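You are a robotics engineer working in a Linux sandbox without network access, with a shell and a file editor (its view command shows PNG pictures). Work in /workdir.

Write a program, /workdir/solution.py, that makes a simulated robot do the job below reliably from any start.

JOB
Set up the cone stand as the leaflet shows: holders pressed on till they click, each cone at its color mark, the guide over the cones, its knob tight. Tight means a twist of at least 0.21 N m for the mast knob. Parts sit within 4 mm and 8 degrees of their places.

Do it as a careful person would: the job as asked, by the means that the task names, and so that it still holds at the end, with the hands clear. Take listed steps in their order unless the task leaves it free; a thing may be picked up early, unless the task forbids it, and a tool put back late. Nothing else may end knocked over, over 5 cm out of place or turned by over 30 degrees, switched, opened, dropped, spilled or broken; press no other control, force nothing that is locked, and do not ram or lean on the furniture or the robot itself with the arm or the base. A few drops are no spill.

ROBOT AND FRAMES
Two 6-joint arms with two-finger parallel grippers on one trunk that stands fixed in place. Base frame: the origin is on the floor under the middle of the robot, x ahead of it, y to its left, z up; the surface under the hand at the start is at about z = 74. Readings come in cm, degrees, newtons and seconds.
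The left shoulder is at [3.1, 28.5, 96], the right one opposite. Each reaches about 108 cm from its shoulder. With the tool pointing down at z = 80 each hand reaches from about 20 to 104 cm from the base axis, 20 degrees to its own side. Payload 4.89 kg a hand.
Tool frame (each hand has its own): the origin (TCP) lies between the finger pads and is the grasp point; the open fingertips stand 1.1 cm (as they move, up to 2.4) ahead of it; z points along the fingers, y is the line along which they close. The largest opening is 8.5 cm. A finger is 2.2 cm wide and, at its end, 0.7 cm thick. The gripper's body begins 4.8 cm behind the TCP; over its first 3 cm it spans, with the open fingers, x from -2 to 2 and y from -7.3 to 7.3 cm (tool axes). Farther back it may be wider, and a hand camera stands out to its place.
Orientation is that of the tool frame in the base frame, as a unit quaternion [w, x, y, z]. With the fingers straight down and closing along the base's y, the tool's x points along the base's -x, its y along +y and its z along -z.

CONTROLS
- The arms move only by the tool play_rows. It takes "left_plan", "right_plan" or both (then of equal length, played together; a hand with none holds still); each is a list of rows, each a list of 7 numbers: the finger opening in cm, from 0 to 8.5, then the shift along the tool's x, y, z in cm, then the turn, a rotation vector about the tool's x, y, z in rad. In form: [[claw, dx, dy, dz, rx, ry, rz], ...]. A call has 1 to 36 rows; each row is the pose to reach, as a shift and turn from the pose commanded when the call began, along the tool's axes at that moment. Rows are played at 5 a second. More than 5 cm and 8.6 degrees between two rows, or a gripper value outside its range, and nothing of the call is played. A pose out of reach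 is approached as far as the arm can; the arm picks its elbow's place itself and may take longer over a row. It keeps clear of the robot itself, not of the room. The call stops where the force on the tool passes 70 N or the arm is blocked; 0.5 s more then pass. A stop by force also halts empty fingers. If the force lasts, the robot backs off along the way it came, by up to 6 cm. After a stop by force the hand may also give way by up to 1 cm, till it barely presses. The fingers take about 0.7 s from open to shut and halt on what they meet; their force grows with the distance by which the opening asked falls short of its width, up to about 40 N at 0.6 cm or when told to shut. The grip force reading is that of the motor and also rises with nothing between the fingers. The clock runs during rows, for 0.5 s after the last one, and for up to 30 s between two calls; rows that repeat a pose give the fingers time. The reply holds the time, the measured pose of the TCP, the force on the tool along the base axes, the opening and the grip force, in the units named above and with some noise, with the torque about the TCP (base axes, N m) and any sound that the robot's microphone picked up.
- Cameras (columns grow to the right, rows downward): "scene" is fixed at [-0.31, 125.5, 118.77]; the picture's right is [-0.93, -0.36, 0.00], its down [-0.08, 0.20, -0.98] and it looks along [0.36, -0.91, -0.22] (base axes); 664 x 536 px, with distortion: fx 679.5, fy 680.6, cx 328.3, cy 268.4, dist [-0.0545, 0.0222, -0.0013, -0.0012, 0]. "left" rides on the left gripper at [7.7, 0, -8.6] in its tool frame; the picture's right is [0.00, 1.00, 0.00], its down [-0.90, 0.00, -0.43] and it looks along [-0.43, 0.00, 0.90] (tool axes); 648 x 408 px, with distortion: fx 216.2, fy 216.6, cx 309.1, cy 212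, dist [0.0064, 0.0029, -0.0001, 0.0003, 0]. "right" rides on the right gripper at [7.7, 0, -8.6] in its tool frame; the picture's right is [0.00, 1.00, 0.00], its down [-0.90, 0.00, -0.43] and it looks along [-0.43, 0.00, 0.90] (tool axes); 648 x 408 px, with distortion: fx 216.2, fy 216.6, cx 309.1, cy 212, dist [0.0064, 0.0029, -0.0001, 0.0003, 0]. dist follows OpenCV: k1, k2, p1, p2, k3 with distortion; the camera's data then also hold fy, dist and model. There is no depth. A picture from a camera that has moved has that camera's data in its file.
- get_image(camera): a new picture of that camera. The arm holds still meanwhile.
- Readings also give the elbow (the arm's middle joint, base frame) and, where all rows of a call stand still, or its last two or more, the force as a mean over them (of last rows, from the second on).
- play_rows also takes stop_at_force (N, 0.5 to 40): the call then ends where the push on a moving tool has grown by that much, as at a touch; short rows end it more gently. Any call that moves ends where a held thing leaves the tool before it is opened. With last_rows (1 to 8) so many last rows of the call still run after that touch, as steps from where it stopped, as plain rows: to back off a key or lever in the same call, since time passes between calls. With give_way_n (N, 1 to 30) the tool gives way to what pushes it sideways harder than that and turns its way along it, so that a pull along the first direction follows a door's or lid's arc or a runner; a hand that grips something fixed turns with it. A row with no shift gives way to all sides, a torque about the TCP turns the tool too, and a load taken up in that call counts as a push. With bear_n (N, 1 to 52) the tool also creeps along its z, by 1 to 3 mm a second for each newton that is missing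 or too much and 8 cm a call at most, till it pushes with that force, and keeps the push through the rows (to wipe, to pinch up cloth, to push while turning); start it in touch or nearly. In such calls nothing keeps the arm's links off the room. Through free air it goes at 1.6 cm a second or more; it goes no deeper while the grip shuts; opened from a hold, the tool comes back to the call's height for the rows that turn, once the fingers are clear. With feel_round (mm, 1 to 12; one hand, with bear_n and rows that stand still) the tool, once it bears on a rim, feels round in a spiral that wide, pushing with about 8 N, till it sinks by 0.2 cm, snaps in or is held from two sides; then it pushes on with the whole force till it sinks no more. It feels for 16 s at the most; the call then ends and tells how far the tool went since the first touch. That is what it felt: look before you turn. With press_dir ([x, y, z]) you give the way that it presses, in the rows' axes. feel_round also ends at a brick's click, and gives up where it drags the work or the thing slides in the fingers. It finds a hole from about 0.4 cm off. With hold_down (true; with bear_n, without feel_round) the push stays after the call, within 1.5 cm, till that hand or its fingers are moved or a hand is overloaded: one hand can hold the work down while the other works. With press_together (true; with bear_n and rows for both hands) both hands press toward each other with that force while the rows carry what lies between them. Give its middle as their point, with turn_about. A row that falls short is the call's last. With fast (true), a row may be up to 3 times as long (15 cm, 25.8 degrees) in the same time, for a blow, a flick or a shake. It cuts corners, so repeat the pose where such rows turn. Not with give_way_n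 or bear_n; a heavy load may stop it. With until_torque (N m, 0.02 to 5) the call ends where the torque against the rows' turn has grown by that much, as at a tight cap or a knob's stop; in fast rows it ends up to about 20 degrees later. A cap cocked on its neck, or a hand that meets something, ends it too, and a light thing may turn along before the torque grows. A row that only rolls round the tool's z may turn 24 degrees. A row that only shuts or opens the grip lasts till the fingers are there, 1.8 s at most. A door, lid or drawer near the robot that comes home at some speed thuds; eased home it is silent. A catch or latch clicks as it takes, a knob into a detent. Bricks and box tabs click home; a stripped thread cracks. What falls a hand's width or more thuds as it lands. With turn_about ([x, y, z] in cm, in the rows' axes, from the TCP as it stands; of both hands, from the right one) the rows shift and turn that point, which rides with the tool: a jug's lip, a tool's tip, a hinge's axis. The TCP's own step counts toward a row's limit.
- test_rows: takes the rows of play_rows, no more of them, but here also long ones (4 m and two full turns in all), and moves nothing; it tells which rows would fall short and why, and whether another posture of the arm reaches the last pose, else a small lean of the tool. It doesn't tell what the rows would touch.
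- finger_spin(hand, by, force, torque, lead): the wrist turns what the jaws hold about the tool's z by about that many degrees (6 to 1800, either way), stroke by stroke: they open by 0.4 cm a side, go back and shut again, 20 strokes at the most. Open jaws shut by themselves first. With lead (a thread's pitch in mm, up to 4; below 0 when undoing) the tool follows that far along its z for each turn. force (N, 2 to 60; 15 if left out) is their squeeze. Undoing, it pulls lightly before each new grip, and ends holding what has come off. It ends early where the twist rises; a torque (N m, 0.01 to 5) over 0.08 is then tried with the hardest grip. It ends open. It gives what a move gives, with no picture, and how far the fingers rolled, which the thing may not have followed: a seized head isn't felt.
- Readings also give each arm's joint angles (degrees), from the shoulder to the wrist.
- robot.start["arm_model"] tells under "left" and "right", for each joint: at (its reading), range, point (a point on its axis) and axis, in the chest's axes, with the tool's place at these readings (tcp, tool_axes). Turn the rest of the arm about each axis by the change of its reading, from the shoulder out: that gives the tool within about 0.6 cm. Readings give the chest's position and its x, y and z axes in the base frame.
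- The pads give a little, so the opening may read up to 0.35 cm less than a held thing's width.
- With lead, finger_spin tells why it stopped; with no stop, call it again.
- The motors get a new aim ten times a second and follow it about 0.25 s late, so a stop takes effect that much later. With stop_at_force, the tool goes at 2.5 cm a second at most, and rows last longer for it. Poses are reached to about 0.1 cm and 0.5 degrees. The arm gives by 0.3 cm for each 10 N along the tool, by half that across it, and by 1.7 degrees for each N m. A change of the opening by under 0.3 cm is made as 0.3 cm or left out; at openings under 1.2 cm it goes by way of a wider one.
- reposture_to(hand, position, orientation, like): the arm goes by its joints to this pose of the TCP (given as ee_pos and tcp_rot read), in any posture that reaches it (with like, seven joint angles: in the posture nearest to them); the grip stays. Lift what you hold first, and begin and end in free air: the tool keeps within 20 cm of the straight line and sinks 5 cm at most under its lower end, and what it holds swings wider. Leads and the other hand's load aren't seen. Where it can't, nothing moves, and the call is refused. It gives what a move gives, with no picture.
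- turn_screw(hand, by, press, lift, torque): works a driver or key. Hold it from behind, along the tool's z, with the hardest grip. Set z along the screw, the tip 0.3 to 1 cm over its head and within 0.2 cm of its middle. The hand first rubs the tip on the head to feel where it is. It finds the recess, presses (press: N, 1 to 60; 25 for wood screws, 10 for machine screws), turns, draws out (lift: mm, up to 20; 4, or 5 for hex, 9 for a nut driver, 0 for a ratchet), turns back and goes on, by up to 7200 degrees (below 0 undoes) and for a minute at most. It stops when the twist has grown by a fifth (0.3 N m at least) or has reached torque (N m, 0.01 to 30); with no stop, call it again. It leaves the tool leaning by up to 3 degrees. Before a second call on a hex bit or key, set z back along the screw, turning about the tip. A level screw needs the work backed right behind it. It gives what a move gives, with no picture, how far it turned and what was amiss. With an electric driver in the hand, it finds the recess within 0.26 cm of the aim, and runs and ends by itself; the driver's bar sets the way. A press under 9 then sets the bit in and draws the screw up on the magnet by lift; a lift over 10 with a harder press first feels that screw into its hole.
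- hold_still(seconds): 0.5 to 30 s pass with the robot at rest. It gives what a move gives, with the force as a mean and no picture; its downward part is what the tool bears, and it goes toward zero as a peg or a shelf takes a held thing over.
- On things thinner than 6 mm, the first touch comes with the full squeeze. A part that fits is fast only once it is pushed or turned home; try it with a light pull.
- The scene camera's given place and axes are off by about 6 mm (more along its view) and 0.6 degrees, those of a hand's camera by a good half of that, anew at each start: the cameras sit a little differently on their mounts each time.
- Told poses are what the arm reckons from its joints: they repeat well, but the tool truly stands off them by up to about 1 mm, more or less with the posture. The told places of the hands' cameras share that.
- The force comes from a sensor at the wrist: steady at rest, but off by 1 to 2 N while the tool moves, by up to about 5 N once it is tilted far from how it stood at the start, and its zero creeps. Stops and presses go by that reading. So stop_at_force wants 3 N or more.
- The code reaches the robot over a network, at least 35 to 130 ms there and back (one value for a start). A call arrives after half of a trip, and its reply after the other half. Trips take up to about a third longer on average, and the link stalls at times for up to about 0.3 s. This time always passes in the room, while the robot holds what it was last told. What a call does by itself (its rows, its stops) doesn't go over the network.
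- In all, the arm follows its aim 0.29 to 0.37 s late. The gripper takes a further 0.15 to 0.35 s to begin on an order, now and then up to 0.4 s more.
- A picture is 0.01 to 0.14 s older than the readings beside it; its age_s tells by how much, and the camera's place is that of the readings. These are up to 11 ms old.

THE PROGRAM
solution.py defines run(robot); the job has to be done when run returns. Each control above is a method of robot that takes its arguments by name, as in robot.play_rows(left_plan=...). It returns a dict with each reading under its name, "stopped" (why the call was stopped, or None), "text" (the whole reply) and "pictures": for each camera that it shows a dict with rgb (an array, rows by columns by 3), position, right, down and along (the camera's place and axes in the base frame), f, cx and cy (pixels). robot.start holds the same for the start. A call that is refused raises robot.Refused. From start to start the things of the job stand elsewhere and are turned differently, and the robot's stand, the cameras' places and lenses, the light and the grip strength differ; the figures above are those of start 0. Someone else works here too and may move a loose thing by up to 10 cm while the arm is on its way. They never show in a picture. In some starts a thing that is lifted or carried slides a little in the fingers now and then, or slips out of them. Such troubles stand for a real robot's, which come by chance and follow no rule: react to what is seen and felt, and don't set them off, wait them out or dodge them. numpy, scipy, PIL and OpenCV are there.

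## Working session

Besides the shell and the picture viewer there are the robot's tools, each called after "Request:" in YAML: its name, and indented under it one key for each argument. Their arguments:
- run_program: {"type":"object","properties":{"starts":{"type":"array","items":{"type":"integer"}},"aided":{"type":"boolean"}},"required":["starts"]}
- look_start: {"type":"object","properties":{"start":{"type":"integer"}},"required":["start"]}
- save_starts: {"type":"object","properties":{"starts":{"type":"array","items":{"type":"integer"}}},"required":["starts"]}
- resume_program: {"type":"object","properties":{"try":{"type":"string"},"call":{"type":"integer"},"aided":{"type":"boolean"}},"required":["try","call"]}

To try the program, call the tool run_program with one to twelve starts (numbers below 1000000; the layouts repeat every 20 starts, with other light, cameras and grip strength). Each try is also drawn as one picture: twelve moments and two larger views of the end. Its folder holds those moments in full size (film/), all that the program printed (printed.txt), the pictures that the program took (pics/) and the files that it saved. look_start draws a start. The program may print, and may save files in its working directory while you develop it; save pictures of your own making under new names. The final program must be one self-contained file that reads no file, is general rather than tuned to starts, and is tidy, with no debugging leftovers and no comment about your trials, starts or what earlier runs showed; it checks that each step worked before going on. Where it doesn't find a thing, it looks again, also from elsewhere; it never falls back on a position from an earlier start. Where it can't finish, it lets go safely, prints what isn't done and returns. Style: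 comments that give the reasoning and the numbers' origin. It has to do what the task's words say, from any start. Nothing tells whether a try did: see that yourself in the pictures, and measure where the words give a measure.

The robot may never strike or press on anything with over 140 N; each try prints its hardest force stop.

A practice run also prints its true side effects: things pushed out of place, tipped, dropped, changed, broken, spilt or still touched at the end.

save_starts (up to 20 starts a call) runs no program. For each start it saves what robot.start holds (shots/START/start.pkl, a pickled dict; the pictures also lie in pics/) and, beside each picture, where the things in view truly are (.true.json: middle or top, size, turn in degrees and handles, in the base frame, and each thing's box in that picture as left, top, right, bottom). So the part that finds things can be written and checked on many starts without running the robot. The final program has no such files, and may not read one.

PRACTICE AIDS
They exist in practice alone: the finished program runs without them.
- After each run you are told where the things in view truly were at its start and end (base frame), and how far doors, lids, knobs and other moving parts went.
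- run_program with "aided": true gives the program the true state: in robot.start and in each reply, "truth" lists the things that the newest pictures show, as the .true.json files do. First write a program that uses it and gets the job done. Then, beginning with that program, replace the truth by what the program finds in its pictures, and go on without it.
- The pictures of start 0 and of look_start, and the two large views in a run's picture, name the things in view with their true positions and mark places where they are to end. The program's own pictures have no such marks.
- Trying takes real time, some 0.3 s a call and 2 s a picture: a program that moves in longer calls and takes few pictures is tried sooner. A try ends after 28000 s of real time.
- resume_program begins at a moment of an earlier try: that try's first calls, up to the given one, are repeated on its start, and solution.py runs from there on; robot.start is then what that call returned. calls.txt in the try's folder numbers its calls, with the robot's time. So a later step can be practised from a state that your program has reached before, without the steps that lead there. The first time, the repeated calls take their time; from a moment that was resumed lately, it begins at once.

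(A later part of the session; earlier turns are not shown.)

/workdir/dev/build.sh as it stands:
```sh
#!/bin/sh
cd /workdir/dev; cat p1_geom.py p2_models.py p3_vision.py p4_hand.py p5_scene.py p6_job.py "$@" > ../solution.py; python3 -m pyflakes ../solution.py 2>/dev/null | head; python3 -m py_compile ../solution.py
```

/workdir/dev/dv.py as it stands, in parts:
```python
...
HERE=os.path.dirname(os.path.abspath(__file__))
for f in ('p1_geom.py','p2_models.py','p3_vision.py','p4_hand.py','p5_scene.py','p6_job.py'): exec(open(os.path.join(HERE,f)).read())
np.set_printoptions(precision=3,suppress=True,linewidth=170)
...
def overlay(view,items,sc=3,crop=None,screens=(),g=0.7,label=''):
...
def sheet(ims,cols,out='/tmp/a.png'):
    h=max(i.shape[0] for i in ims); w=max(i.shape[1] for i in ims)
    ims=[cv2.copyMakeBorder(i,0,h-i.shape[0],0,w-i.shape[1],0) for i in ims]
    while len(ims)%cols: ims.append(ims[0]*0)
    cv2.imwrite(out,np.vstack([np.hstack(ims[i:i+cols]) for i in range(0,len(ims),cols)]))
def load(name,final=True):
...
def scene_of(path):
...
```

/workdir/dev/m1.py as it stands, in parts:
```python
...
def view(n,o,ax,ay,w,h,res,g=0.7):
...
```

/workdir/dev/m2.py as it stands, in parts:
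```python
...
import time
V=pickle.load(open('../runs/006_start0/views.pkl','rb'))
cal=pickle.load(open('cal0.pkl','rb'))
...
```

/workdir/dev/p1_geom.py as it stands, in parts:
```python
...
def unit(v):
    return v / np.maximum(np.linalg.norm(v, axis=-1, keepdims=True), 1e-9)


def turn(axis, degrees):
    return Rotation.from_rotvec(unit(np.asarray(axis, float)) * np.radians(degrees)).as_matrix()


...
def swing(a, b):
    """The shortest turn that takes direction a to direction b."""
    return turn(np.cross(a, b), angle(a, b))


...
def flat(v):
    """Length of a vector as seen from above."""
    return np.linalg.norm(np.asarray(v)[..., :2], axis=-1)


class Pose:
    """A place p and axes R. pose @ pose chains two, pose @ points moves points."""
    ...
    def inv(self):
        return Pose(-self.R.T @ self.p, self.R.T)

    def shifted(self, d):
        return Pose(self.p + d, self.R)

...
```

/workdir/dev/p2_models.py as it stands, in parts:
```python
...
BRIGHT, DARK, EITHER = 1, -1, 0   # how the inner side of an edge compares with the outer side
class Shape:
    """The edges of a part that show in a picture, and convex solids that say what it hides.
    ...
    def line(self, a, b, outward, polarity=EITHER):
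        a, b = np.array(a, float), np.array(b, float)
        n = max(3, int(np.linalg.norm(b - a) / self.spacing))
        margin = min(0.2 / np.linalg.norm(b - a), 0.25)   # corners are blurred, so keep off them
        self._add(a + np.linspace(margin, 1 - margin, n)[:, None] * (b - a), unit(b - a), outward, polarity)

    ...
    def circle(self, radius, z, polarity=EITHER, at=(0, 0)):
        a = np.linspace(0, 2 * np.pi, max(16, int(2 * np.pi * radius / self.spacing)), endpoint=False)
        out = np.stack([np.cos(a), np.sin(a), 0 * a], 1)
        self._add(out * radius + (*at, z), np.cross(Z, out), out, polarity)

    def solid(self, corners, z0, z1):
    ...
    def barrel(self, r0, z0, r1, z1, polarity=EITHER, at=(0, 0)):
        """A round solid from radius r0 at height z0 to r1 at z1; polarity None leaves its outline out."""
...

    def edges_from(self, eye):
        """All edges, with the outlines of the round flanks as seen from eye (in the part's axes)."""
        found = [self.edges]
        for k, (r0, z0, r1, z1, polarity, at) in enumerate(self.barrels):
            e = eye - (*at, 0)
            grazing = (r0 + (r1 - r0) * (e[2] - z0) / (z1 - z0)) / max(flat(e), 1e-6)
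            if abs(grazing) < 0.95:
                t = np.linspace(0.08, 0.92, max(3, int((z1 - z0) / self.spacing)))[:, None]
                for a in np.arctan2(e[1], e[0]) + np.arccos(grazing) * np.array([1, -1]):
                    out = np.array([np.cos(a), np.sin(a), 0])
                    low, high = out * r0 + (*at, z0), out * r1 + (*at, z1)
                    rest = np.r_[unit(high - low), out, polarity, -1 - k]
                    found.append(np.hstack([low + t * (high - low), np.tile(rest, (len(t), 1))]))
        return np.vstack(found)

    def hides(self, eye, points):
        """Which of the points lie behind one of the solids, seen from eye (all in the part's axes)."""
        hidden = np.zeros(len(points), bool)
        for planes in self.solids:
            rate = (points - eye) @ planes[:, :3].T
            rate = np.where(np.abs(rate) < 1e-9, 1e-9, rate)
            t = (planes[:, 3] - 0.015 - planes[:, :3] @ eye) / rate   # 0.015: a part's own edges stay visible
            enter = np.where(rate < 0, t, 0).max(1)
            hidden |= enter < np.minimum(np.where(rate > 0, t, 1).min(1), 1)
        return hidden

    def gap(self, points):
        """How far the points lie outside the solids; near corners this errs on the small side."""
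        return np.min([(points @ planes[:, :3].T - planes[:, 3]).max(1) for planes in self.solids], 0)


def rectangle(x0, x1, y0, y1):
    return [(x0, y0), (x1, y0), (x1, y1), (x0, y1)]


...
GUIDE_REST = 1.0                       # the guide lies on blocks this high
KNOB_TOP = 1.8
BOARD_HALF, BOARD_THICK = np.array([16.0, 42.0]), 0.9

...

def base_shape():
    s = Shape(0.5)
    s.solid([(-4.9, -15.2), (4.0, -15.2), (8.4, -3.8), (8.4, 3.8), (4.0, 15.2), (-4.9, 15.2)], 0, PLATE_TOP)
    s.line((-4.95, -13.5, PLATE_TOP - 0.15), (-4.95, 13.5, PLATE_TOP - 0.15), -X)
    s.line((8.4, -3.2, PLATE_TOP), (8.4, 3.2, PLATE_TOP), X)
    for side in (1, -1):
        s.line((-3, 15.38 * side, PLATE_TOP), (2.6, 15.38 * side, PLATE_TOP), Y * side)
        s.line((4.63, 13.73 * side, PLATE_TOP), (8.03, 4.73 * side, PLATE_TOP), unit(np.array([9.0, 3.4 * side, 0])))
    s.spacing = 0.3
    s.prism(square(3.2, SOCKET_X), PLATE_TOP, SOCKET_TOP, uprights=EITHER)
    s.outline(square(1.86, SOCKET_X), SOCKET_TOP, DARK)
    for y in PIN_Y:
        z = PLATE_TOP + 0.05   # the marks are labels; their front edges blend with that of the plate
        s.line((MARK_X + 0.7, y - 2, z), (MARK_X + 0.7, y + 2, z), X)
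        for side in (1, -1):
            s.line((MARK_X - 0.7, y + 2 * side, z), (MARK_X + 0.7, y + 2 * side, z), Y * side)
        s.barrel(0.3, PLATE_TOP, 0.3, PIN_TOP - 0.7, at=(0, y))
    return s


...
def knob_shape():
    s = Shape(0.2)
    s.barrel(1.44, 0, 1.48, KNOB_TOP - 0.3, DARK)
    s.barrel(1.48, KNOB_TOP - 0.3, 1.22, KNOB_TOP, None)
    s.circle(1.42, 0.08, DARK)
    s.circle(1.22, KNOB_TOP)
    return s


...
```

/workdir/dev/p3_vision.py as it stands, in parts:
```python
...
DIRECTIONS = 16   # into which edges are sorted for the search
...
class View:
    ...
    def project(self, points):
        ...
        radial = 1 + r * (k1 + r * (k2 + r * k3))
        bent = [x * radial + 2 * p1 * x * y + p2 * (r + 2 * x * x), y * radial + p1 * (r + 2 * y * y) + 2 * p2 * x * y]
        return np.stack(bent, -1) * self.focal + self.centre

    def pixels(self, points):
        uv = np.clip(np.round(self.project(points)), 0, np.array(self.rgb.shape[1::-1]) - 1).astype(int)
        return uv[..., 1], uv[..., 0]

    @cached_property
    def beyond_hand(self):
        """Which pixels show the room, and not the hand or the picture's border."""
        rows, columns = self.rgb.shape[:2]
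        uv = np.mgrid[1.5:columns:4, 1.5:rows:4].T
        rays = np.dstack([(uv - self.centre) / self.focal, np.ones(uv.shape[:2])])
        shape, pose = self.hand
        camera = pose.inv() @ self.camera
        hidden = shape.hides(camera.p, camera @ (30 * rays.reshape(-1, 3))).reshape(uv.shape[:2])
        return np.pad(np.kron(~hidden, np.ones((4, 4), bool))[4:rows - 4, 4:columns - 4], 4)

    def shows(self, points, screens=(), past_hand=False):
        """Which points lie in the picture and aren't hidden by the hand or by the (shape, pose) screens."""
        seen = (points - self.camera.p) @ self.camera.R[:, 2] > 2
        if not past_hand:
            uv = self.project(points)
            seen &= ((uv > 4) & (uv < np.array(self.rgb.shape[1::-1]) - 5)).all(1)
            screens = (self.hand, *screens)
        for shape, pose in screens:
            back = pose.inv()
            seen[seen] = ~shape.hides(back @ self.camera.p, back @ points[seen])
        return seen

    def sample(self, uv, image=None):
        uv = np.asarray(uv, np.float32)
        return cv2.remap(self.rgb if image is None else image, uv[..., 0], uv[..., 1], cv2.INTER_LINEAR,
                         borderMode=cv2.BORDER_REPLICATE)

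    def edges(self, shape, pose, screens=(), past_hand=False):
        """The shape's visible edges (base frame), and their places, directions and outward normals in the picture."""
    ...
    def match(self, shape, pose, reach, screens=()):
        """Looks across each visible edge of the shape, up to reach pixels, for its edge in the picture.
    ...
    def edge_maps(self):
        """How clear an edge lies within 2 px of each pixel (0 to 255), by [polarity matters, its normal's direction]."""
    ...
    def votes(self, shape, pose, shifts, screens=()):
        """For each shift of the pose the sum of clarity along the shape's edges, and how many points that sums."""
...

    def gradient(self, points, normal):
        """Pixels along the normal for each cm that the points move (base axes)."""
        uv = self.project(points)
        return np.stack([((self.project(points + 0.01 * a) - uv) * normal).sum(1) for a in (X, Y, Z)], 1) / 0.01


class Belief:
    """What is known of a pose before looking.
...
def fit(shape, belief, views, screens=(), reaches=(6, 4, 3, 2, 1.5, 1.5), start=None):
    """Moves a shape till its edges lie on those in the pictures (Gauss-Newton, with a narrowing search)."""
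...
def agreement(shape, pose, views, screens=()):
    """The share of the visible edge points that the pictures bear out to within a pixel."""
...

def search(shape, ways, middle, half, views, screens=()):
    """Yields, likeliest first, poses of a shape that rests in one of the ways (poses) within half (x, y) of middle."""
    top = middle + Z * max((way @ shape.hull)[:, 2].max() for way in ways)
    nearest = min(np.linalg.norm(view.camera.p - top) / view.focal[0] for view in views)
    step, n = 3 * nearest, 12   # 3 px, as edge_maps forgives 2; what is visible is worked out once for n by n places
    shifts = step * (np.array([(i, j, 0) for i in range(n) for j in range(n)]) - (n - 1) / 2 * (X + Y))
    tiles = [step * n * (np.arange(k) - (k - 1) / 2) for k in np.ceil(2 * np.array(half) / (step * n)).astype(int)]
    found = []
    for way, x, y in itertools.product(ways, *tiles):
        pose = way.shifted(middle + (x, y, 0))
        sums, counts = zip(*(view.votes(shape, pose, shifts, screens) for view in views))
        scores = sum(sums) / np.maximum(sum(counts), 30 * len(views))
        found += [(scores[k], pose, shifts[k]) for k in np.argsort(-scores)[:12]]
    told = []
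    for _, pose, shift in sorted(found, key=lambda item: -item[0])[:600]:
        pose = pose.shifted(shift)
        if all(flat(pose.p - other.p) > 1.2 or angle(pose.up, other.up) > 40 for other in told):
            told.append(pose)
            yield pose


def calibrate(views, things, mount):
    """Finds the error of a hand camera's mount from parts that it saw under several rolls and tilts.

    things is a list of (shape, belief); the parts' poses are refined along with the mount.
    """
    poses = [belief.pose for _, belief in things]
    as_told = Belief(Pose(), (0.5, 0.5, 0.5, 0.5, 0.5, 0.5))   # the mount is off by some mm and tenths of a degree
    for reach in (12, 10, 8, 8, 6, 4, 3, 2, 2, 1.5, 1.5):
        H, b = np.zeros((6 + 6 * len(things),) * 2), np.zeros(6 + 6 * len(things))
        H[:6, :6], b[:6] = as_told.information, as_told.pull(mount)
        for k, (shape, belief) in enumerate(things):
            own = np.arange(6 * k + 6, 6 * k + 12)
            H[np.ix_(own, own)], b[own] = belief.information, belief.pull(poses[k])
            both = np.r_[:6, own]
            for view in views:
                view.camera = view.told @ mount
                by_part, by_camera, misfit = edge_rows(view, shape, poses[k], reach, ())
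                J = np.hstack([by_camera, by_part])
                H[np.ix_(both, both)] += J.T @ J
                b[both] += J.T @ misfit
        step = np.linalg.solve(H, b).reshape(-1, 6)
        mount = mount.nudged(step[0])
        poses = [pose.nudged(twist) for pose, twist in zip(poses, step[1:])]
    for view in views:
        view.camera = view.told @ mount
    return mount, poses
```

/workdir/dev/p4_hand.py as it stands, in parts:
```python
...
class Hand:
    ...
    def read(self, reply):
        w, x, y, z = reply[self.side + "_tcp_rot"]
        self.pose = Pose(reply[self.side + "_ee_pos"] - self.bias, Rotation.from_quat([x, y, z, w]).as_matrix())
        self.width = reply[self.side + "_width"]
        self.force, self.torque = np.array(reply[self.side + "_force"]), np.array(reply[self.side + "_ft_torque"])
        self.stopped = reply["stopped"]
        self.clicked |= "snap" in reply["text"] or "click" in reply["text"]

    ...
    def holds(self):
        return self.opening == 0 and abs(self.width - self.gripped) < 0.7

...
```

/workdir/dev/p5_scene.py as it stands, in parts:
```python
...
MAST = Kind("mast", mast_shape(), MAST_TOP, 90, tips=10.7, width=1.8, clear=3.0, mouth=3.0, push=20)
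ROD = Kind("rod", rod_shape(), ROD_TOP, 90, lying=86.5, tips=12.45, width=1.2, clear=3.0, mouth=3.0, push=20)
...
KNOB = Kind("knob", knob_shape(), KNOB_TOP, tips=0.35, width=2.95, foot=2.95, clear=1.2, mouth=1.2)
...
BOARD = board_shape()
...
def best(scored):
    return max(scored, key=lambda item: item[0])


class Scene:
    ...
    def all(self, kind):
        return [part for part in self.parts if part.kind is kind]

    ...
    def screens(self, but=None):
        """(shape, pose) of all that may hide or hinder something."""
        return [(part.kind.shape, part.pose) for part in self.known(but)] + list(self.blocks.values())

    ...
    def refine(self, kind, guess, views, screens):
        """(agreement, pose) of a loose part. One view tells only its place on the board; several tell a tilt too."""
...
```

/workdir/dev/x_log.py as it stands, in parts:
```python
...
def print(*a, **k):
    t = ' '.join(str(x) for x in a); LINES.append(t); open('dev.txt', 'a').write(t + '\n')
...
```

View /tmp/a.png

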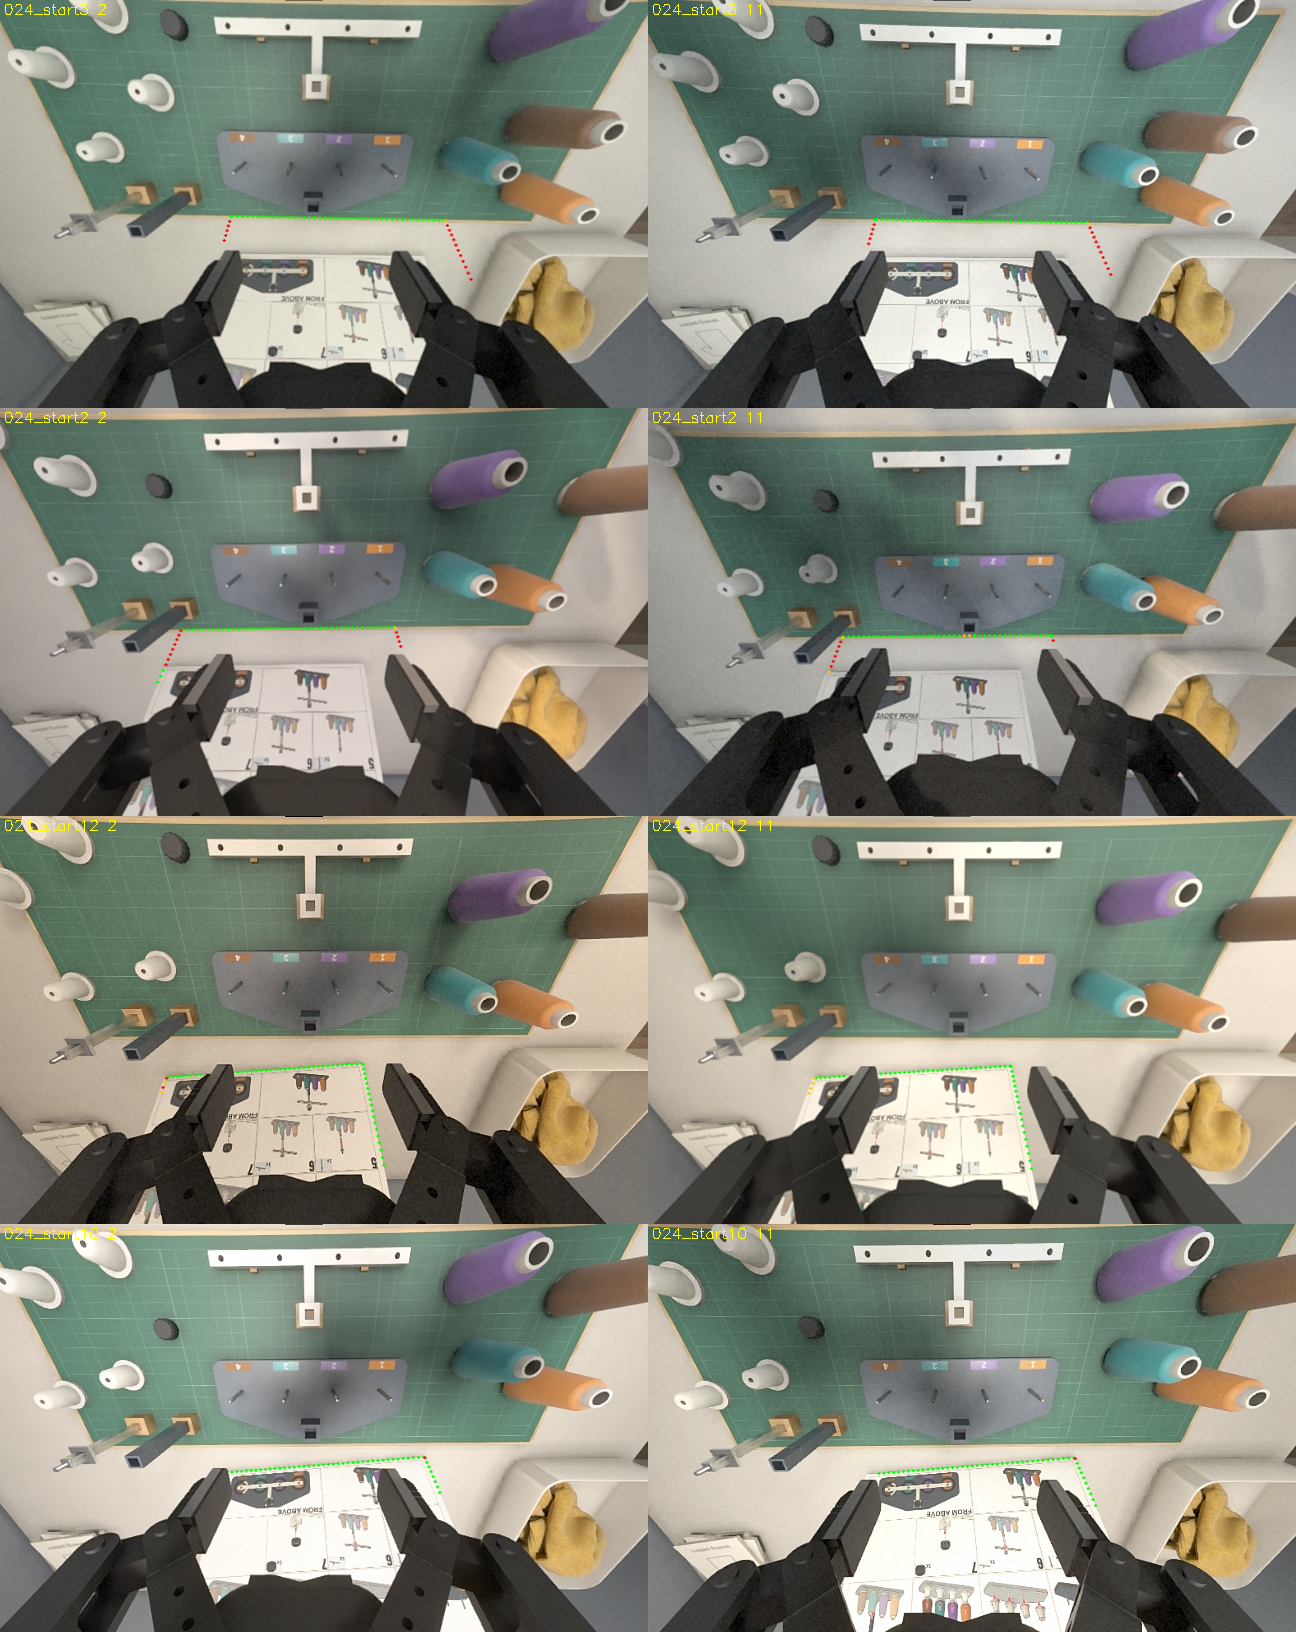

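```bash
cd /workdir/dev; cat > /tmp/t.py <<'E'
import sys; sys.path.insert(0,'/workdir/dev')
from dv import *
from scipy.optimize import minimize
import re
G=[]
for run in ['024_start%d'%s for s in (6,8,9,10,11,12)]+['023_start7']:
    V=load(run); txt=open('../runs/'+run+'/dev.txt').read()
    m=re.search(r'MOUNT knob.*\n\s+track knob \S+ \[(.*?)\].* (\d+)\n',txt); k=int(m[2]); p=Pose(np.array(m[1].split(),float))
    G.append((run,p,V[k:k+3]))
def shape(rf,rt,zt,r0,r1):
    s=Shape(0.2); s.barrel(1.3,0,1.3,1.5,None); s.barrels.append((r0,0,r1,1.5,DARK,(0,0))); s.barrel(1.3,1.5,1.1,1.7,None)
    s.solids=[knob_shape().solids[0]*[1,1,1,0.93],knob_shape().solids[1]*[1,1,1,0.93]]
    s.circle(rf,0.08,DARK); s.circle(rt,zt); return s
def report(sh):
    for run,p,vs in G:
        far=fit(sh,Belief(p,(1,1,.01,.05,.05,1)),vs[:1]); o=[]
        for v in vs[1:]:
            q=fit(sh,Belief(far,(1,1,.01,.05,.05,1)),[v]); o.append((np.round(q.p-far.p,2)[:2].tolist(),round(float(agreement(sh,q,[v])),2)))
        print(run,round(agreement(sh,far,vs[:1]),2),o)
report(KNOB.shape)
x=np.array([1.42,1.22,1.8,1.44,1.48])
for it in range(5):
    H=np.diag([1/.1**2]*5+[0]*(2*len(G))); b=np.zeros(len(H)); sh=shape(*x)
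    for g,(run,p,vs) in enumerate(G):
        p=fit(sh,Belief(p,(1,1,.01,.05,.05,1)),vs); G[g]=(run,p,vs)
        for v in vs:
            e,n,off,w=v.match(sh,p,2.5); gr=v.gradient(e[:,:3],n); rad=(gr*e[:,6:9]).sum(1); t=(e[:,2]-p.p[2])/1.5
            J=np.zeros((len(e),len(H))); J[:,0]=rad*(e[:,10]==0); J[:,1]=rad*(e[:,10]==1); J[:,2]=gr[:,2]*(e[:,10]==1)
            J[:,3]=rad*(e[:,10]<0)*(1-t); J[:,4]=rad*(e[:,10]<0)*t; J[:,5+2*g:7+2*g]=gr[:,:2]
            ww=w/(1+off**2)**2/0.36; H+=J.T@(J*ww[:,None]); b+=J.T@(ww*off)
    x+=np.linalg.solve(H,b)[:5]; print(x)
report(shape(*x))
sheet([overlay(v,[(shape(*x),p)],4 if i else 8,(300,300),label=run) for run,p,vs in G[1:5] for i,v in enumerate(vs)],6)
E
python3 /tmp/t.py
```

```text
024_start6 0.86 [([0.06, 0.02], 0.8), ([0.03, 0.02], 0.77)]
024_start8 0.85 [([-0.0, 0.01], 0.73), ([-0.01, 0.04], 0.68)]
024_start9 0.88 [([0.01, 0.01], 0.74), ([-0.01, -0.02], 0.66)]
024_start10 0.9 [([0.02, 0.03], 0.84), ([0.11, 0.03], 0.8)]
024_start11 0.78 [([0.16, 0.02], 0.64), ([0.16, 0.04], 0.66)]
024_start12 0.89 [([0.09, 0.03], 0.75), ([0.07, 0.02], 0.77)]
023_start7 0.82 [([0.01, 0.0], 0.62), ([0.04, -0.02], 0.63)]
[1.422 1.208 1.828 1.423 1.478]
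[1.424 1.202 1.838 1.413 1.479]
[1.424 1.2   1.841 1.407 1.481]
[1.424 1.199 1.843 1.403 1.482]
[1.424 1.198 1.843 1.4   1.483]
024_start6 0.88 [([0.07, 0.04], 0.8), ([0.04, 0.04], 0.79)]
024_start8 0.88 [([0.03, 0.02], 0.76), ([0.01, 0.07], 0.76)]
024_start9 0.9 [([0.04, 0.03], 0.77), ([0.03, 0.04], 0.73)]
024_start10 0.92 [([-0.01, 0.05], 0.89), ([0.05, 0.06], 0.87)]
024_start11 0.76 [([0.15, 0.03], 0.69), ([0.13, 0.06], 0.7)]
024_start12 0.91 [([0.09, 0.05], 0.77), ([0.09, 0.03], 0.79)]
023_start7 0.86 [([0.04, 0.01], 0.66), ([0.05, 0.01], 0.64)]
```

View /tmp/a.png

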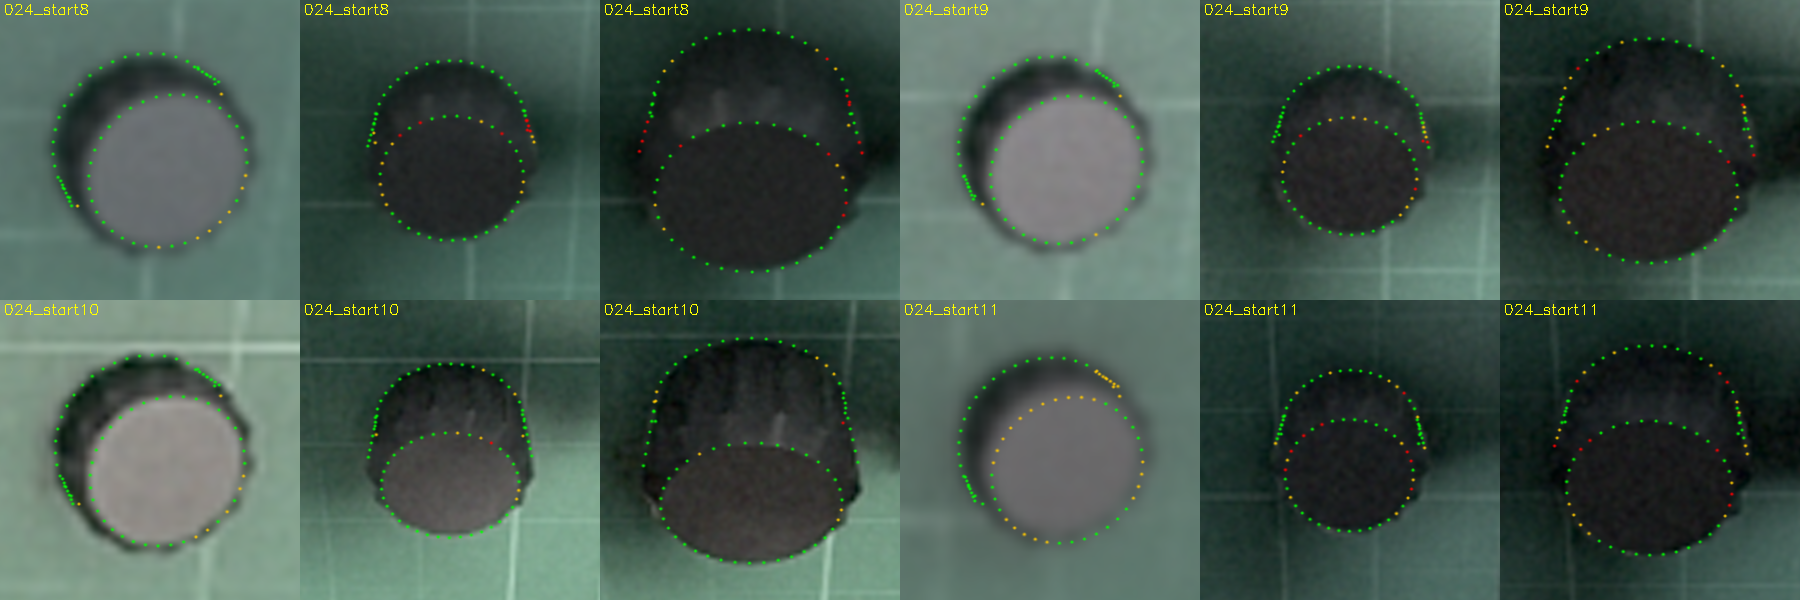

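```bash
cd /workdir/dev; rm -rf ../dev_bak2; mkdir ../dev_bak2; cp p*.py x_log.py ../dev_bak2/; python3 - <<'E'
def sub(f,*pairs):
    s=open(f).read()
    for a,b in zip(pairs[::2],pairs[1::2]):
        assert s.count(a)==1,(f,a,s.count(a)); s=s.replace(a,b)
    open(f,'w').write(s)
open('sub.py','w').write('''def sub(f,*pairs):
    s=open(f).read()
    for a,b in zip(pairs[::2],pairs[1::2]):
        assert s.count(a)==1,(f,a,s.count(a)); s=s.replace(a,b)
    open(f,'w').write(s)
def span(f,a,b,new):
    s=open(f).read(); assert s.count(a)==1,(f,a,s.count(a)); i=s.index(a); j=len(s) if b is None else s.index(b,i+1)
    open(f,'w').write(s[:i]+new+s[j:])
''')
sub('p2_models.py',
"KNOB_TOP = 1.8\n","KNOB_TOP = 1.83\n",
"""    s.barrel(1.48, KNOB_TOP - 0.3, 1.22, KNOB_TOP, None)
    s.circle(1.42, 0.08, DARK)
    s.circle(1.22, KNOB_TOP)""","""    s.barrel(1.48, KNOB_TOP - 0.3, 1.2, KNOB_TOP, None)
    s.circle(1.42, 0.08, DARK)
    s.circle(1.2, KNOB_TOP)""",
"""        hidden = np.zeros(len(points), bool)
        for planes in self.solids:
            rate = (points - eye) @ planes[:, :3].T
""","""        hidden, rays = np.zeros(len(points), bool), points - eye
        middle, radius = self.ball
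        if radius < np.linalg.norm(middle - eye) and not (unit(rays) @ (middle - eye) > np.sqrt(np.sum((middle - eye) ** 2) - radius ** 2)).any():
            return hidden
        for planes in self.solids:
            rate = rays @ planes[:, :3].T
""",
"""    def edges_from(self, eye):""","""    @cached_property
    def ball(self):
        \"\"\"Middle and radius of a ball round the solids.\"\"\"
        middle = (self.hull.min(0) + self.hull.max(0)) / 2
        return middle, np.linalg.norm(self.hull - middle, axis=1).max()

    def edges_from(self, eye):""",
"""def base_shape():""","""def leaflet_shape():
    \"\"\"An A3 sheet on its prop. Its origin is the middle of its lower edge.\"\"\"
    s = Shape(1.0)
    s.solid(rectangle(0, 15, -21, 21), 0, 29.7)
    s.line((0, -21, 0), (0, 21, 0), -Z)
    for side in (1, -1):
        s.line((0, 21 * side, 0), (0, 21 * side, 29.7), Y * side, BRIGHT)
    return s


def base_shape():""")
sub('p3_vision.py',
"""    def gradient(self, points, normal):""","""    @cached_property
    def segments(self):
        \"\"\"The rays (base axes) to both ends of each straight edge of 15 px or more, found in red and in blue.\"\"\"
        detector, ends = cv2.createLineSegmentDetector(cv2.LSD_REFINE_STD, 0.8, 0.6, 1.0), [np.zeros((0, 2, 2))]
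        for channel in (0, 2):
            found = detector.detect(np.uint8(255 * np.sqrt(self.rgb[..., channel] / 255)))[0]
            ends += [] if found is None else [found.reshape(-1, 2, 2)]
        ends = np.vstack(ends)
        u, v = ends.mean(1).astype(int).T
        ends = ends[(np.linalg.norm(ends[:, 1] - ends[:, 0], axis=1) > 15) & self.beyond_hand[v, u]]
        lens = np.array([(self.focal[0], 0, self.centre[0]), (0, self.focal[1], self.centre[1]), (0, 0, 1)])
        xy = cv2.undistortPoints(ends.reshape(-1, 1, 2), lens, np.array(self.dist)) if len(ends) else ends
        return unit(np.pad(xy.reshape(-1, 2, 2), ((0, 0), (0, 0), (0, 1)), constant_values=1)) @ self.camera.R.T

    def clarity(self, points, directions):
        \"\"\"How clear an edge is seen at the points along the directions (0 to 1), or 0.3 where the hand is in the way.\"\"\"
        du, dv = np.moveaxis(self.project(points + 0.01 * directions) - self.project(points), -1, 0)
        normal = np.round(np.arctan2(du, -dv) / (2 * np.pi) * DIRECTIONS).astype(int) % DIRECTIONS
        v, u = self.pixels(points)
        return np.where(self.beyond_hand[v, u], self.edge_maps[0, normal, v, u] / 255, 0.3)

    def gradient(self, points, normal):""",
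"""def calibrate(views, things, mount):""","""def straight_edges(views, unexplained):
    \"\"\"Yields both ends of straight edges in space, longest and clearest first, where unexplained(points) holds.

    Each edge of one picture is cut with the plane of each edge of another; the rest of the pictures tell which pairs are real.
    \"\"\"
    found = []
    for a, b in itertools.permutations(views, 2):
        planes = unit(np.cross(b.segments[:, 0], b.segments[:, 1]))
        depth = planes @ (b.camera.p - a.camera.p) / (a.segments @ planes.T + 1e-9)
        i, j = np.nonzero(((depth > 8) & (depth < 60)).all(1))
        ends = a.camera.p + depth[i, :, j][..., None] * a.segments[i]
        along = np.einsum("nek,nk->ne", unit(ends - b.camera.p) - b.segments[j, :1], b.segments[j, 1] - b.segments[j, 0])
        along /= np.sum((b.segments[j, 1] - b.segments[j, 0]) ** 2, 1)[:, None]
        overlap = np.ptp(np.clip(along, 0, 1), axis=1) / np.maximum(np.ptp(along, axis=1), 1e-6)
        crossing = np.linalg.norm(np.cross(unit(np.cross(a.segments[i, 0], a.segments[i, 1])), planes[j]), axis=1)
        length = np.linalg.norm(ends[:, 1] - ends[:, 0], axis=1)
        found.append(ends[(overlap > 0.5) & (crossing > 0.12) & (length > 3) & (length < 27)])
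    ends = np.vstack(found)
    span = ends[:, 1:] - ends[:, :1]
    points = ends[:, :1] + np.linspace(0.05, 0.95, 10)[:, None] * span
    new = unexplained(points.reshape(-1, 3)).reshape(-1, 10).mean(1)
    clarity = np.prod([view.clarity(points, span).mean(1) + 0.1 for view in views], 0) ** (2 / len(views))
    merit = (new > 0.6) * new * clarity * np.sqrt(np.minimum(np.linalg.norm(span[:, 0], axis=1), 12))
    while merit.any():
        first, last = ends[merit.argmax()]
        yield first, last
        merit[(np.linalg.norm(np.cross(ends - first, unit(last - first)), axis=2) < 0.7).all(1)] = 0


def search_along(shape, spines, edges, views, screens):
    \"\"\"Yields, likeliest first, poses that lay one of the shape's spines (long edges, by their ends) on an edge in space.\"\"\"
    found = []
    for first, last in edges:
        poses, direction = [], unit(last - first)
        for (a, b), sense, roll in itertools.product(np.array(spines, float), (1, -1), range(0, 360, 30)):
            R = turn(direction, roll) @ swing(sense * (b - a), direction)
            slack = abs(np.linalg.norm(b - a) - np.linalg.norm(last - first)) / 2 + 1
            pose, shifts = Pose((first + last - R @ (a + b)) / 2, R), np.outer(np.arange(-slack, slack, 0.3), direction)
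            scores = tally(shape, pose, shifts, views, screens)
            poses.append((scores.max(), pose.shifted(shifts[scores.argmax()])))
        found += sorted(poses, key=lambda item: -item[0])[:3]
    return (pose for _, pose in sorted(found, key=lambda item: -item[0]))


def calibrate(views, things, mount):""",
"""        sums, counts = zip(*(view.votes(shape, pose, shifts, screens) for view in views))
        scores = sum(sums) / np.maximum(sum(counts), 30 * len(views))
""","""        scores = tally(shape, pose, shifts, views, screens)
""",
"""def search(shape, ways,""","""def tally(shape, pose, shifts, views, screens):
    \"\"\"For each shift of the pose the mean clarity along the shape's edges, lowered where little of it shows.\"\"\"
    sums, counts = zip(*(view.votes(shape, pose, shifts, screens) for view in views))
    return sum(sums) / np.maximum(sum(counts), 30 * len(views))


def search(shape, ways,""")
E
cat > /tmp/t.py <<'E'
import sys; sys.path.insert(0,'/workdir/dev')
from dv import *
LEAF=leaflet_shape()
def leaf(sc,views):
    ways=[Pose((0,0,-0.9),turn(Z,a)@turn(Y,27)) for a in range(-16,17,2)]
    g=itertools.islice((q for q in search(LEAF,ways,sc.board@(24,0,0),(5,14),views) if (sc.board.inv()@q.p)[0]>18),3)
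    return best((agreement(LEAF,p,views),p) for p in [fit(LEAF,Belief(q,(1,1,0.05,0.05,1,2)),views) for q in g])
ims=[]
for run,snap,ks,kind,h,L in (('024_start2','snap_388.pkl',(95,96,97),ROD,.59,14.25),('024_start5','snap_328.pkl',(80,81,82),MAST,.89,14)):
    V=load(run); sc=scene_of(run+'/'+snap); t=time.time()
    s,lp=leaf(sc,[V[k] for k in (2,8,9,10,11,17,18,19)]); print(s,lp.p,lp.yaw,time.time()-t)
    sc.blocks['leaf']=(LEAF,lp); sc.room.solids.pop()
    views=[V[k] for k in ks]; print([v.tag for v in views],[len(v.segments) for v in views]); t=time.time()
    def un(p):
        q=sc.board.inv()@p
        return (np.minimum(np.minimum(BOARD.gap(q),sc.room.gap(q)),sc.gap(p))>0.35)&(q[:,2]<16)&(flat(p-views[1].camera.p)<35)
    E=list(itertools.islice(straight_edges(views,un),12)); print(time.time()-t)
    for e in E: print(e[0],e[1])
    for g in itertools.islice(search_along(kind.shape,[((h,h,0),(h,h,L))],E,views,sc.screens()),8):
        s,p=sc.refine(kind,g,views,sc.screens()); print(round(s,2),p@(0,0,kind.top/2),p.up,round(time.time()-t,1))
        if len(ims)<(3 if kind is ROD else 6): ims+=[overlay(v,[(kind.shape,p)],4,(560,300),sc.screens()) for v in views]
sheet(ims,3)
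E
python3 /tmp/t.py
```

```text
0.7687229808527796 [91.059  3.536 74.113] 1.1723080721074868 5.067495584487915
['look_from<look_round', 'look_from<look_round', 'look_from<look_round'] [406, 434, 302]
1.0820934772491455
[75.614 -7.072 88.135] [79.207  6.152 80.389]
[81.675  3.415 75.894] [81.879 -9.955 75.934]
[ 80.272 -28.128  75.67 ] [ 64.322 -28.406  75.552]
[75.861  4.507 87.03 ] [79.112 11.208 79.705]
[78.817  7.922 80.626] [75.895  2.738 86.934]
[ 82.09  -17.427  75.253] [ 82.159 -27.707  75.984]
[ 82.957 -10.779  74.812] [ 86.431 -20.436  74.661]
[75.277 -2.72  75.559] [67.077 -2.779 75.546]
[ 82.787 -10.906  75.112] [ 86.533 -21.729  75.299]
[ 88.158 -11.857  55.52 ] [85.546 -8.678 61.34 ]
[67.203 -2.962 76.769] [74.545 -2.92  76.855]
[ 75.498 -18.206  88.351] [ 78.704 -18.383  81.968]
0.68 [ 85.917 -17.84   74.984] [ 0.318 -0.947  0.047] 2.7
0.68 [ 85.98  -17.969  74.929] [ 0.321 -0.946  0.036] 3.2
0.6 [ 85.819 -17.761  75.384] [ 0.331 -0.943 -0.013] 3.3
0.61 [ 85.885 -17.768  75.265] [ 0.33  -0.944 -0.003] 3.3
0.62 [ 86.006 -17.807  75.142] [ 0.32  -0.947  0.037] 3.4
0.56 [ 84.945 -14.673  74.94 ] [-0.313  0.948 -0.058] 3.5
0.51 [ 81.947 -20.392  74.316] [-0.001  0.999 -0.037] 3.6
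0.5 [ 81.459 -19.317  75.252] [-0.013  1.    -0.006] 3.6
0.7415304467113819 [81.015 14.971 74.061] -0.37388358560392027 4.080744743347168
['look_from<look_round', 'look_from<look_round', 'look_from<look_round'] [509, 470, 473]
1.1689298152923584
[66.007  3.932 78.165] [65.422 -9.598 78.944]
[ 66.488 -28.246  75.483] [ 52.807 -27.983  75.5  ]
[71.161 -4.335 75.709] [ 70.834 -18.347  76.111]
[66.901 -6.515 83.593] [67.278  2.927 83.172]
[56.647 12.222 51.538] [56.623 10.715 61.537]
[65.476  8.068 86.961] [68.966 10.742 80.067]
[65.586  0.502 86.475] [65.299 -7.451 86.769]
[75.613 -0.575 51.824] [75.305 -9.236 52.667]
[68.569  9.412 80.814] [65.38   7.172 87.121]
[68.629 14.824 80.884] [65.076 17.949 88.11 ]
[ 66.483 -28.241  75.771] [ 53.014 -27.782  76.181]
[64.226 -2.472 82.282] [61.404 -2.096 90.088]
0.8 [66.612 -3.045 77.788] [ 0.035  0.998 -0.048] 2.6
0.79 [66.616 -3.053 77.778] [-0.036 -0.998  0.052] 3.1
0.62 [74.498 -2.777 52.008] [ 0.046  0.986 -0.16 ] 3.1
0.58 [74.477 -2.849 52.086] [-0.044 -0.987  0.155] 3.2
0.67 [74.806 -2.507 50.911] [ 0.047  0.986 -0.157] 3.2
0.65 [66.918 -3.033 77.937] [ 0.041  0.998 -0.053] 3.3
0.49 [66.688 -2.373 82.164] [ 0.042  0.998 -0.048] 3.4
0.5 [66.692 -2.375 82.151] [-0.042 -0.998  0.047] 3.4
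```

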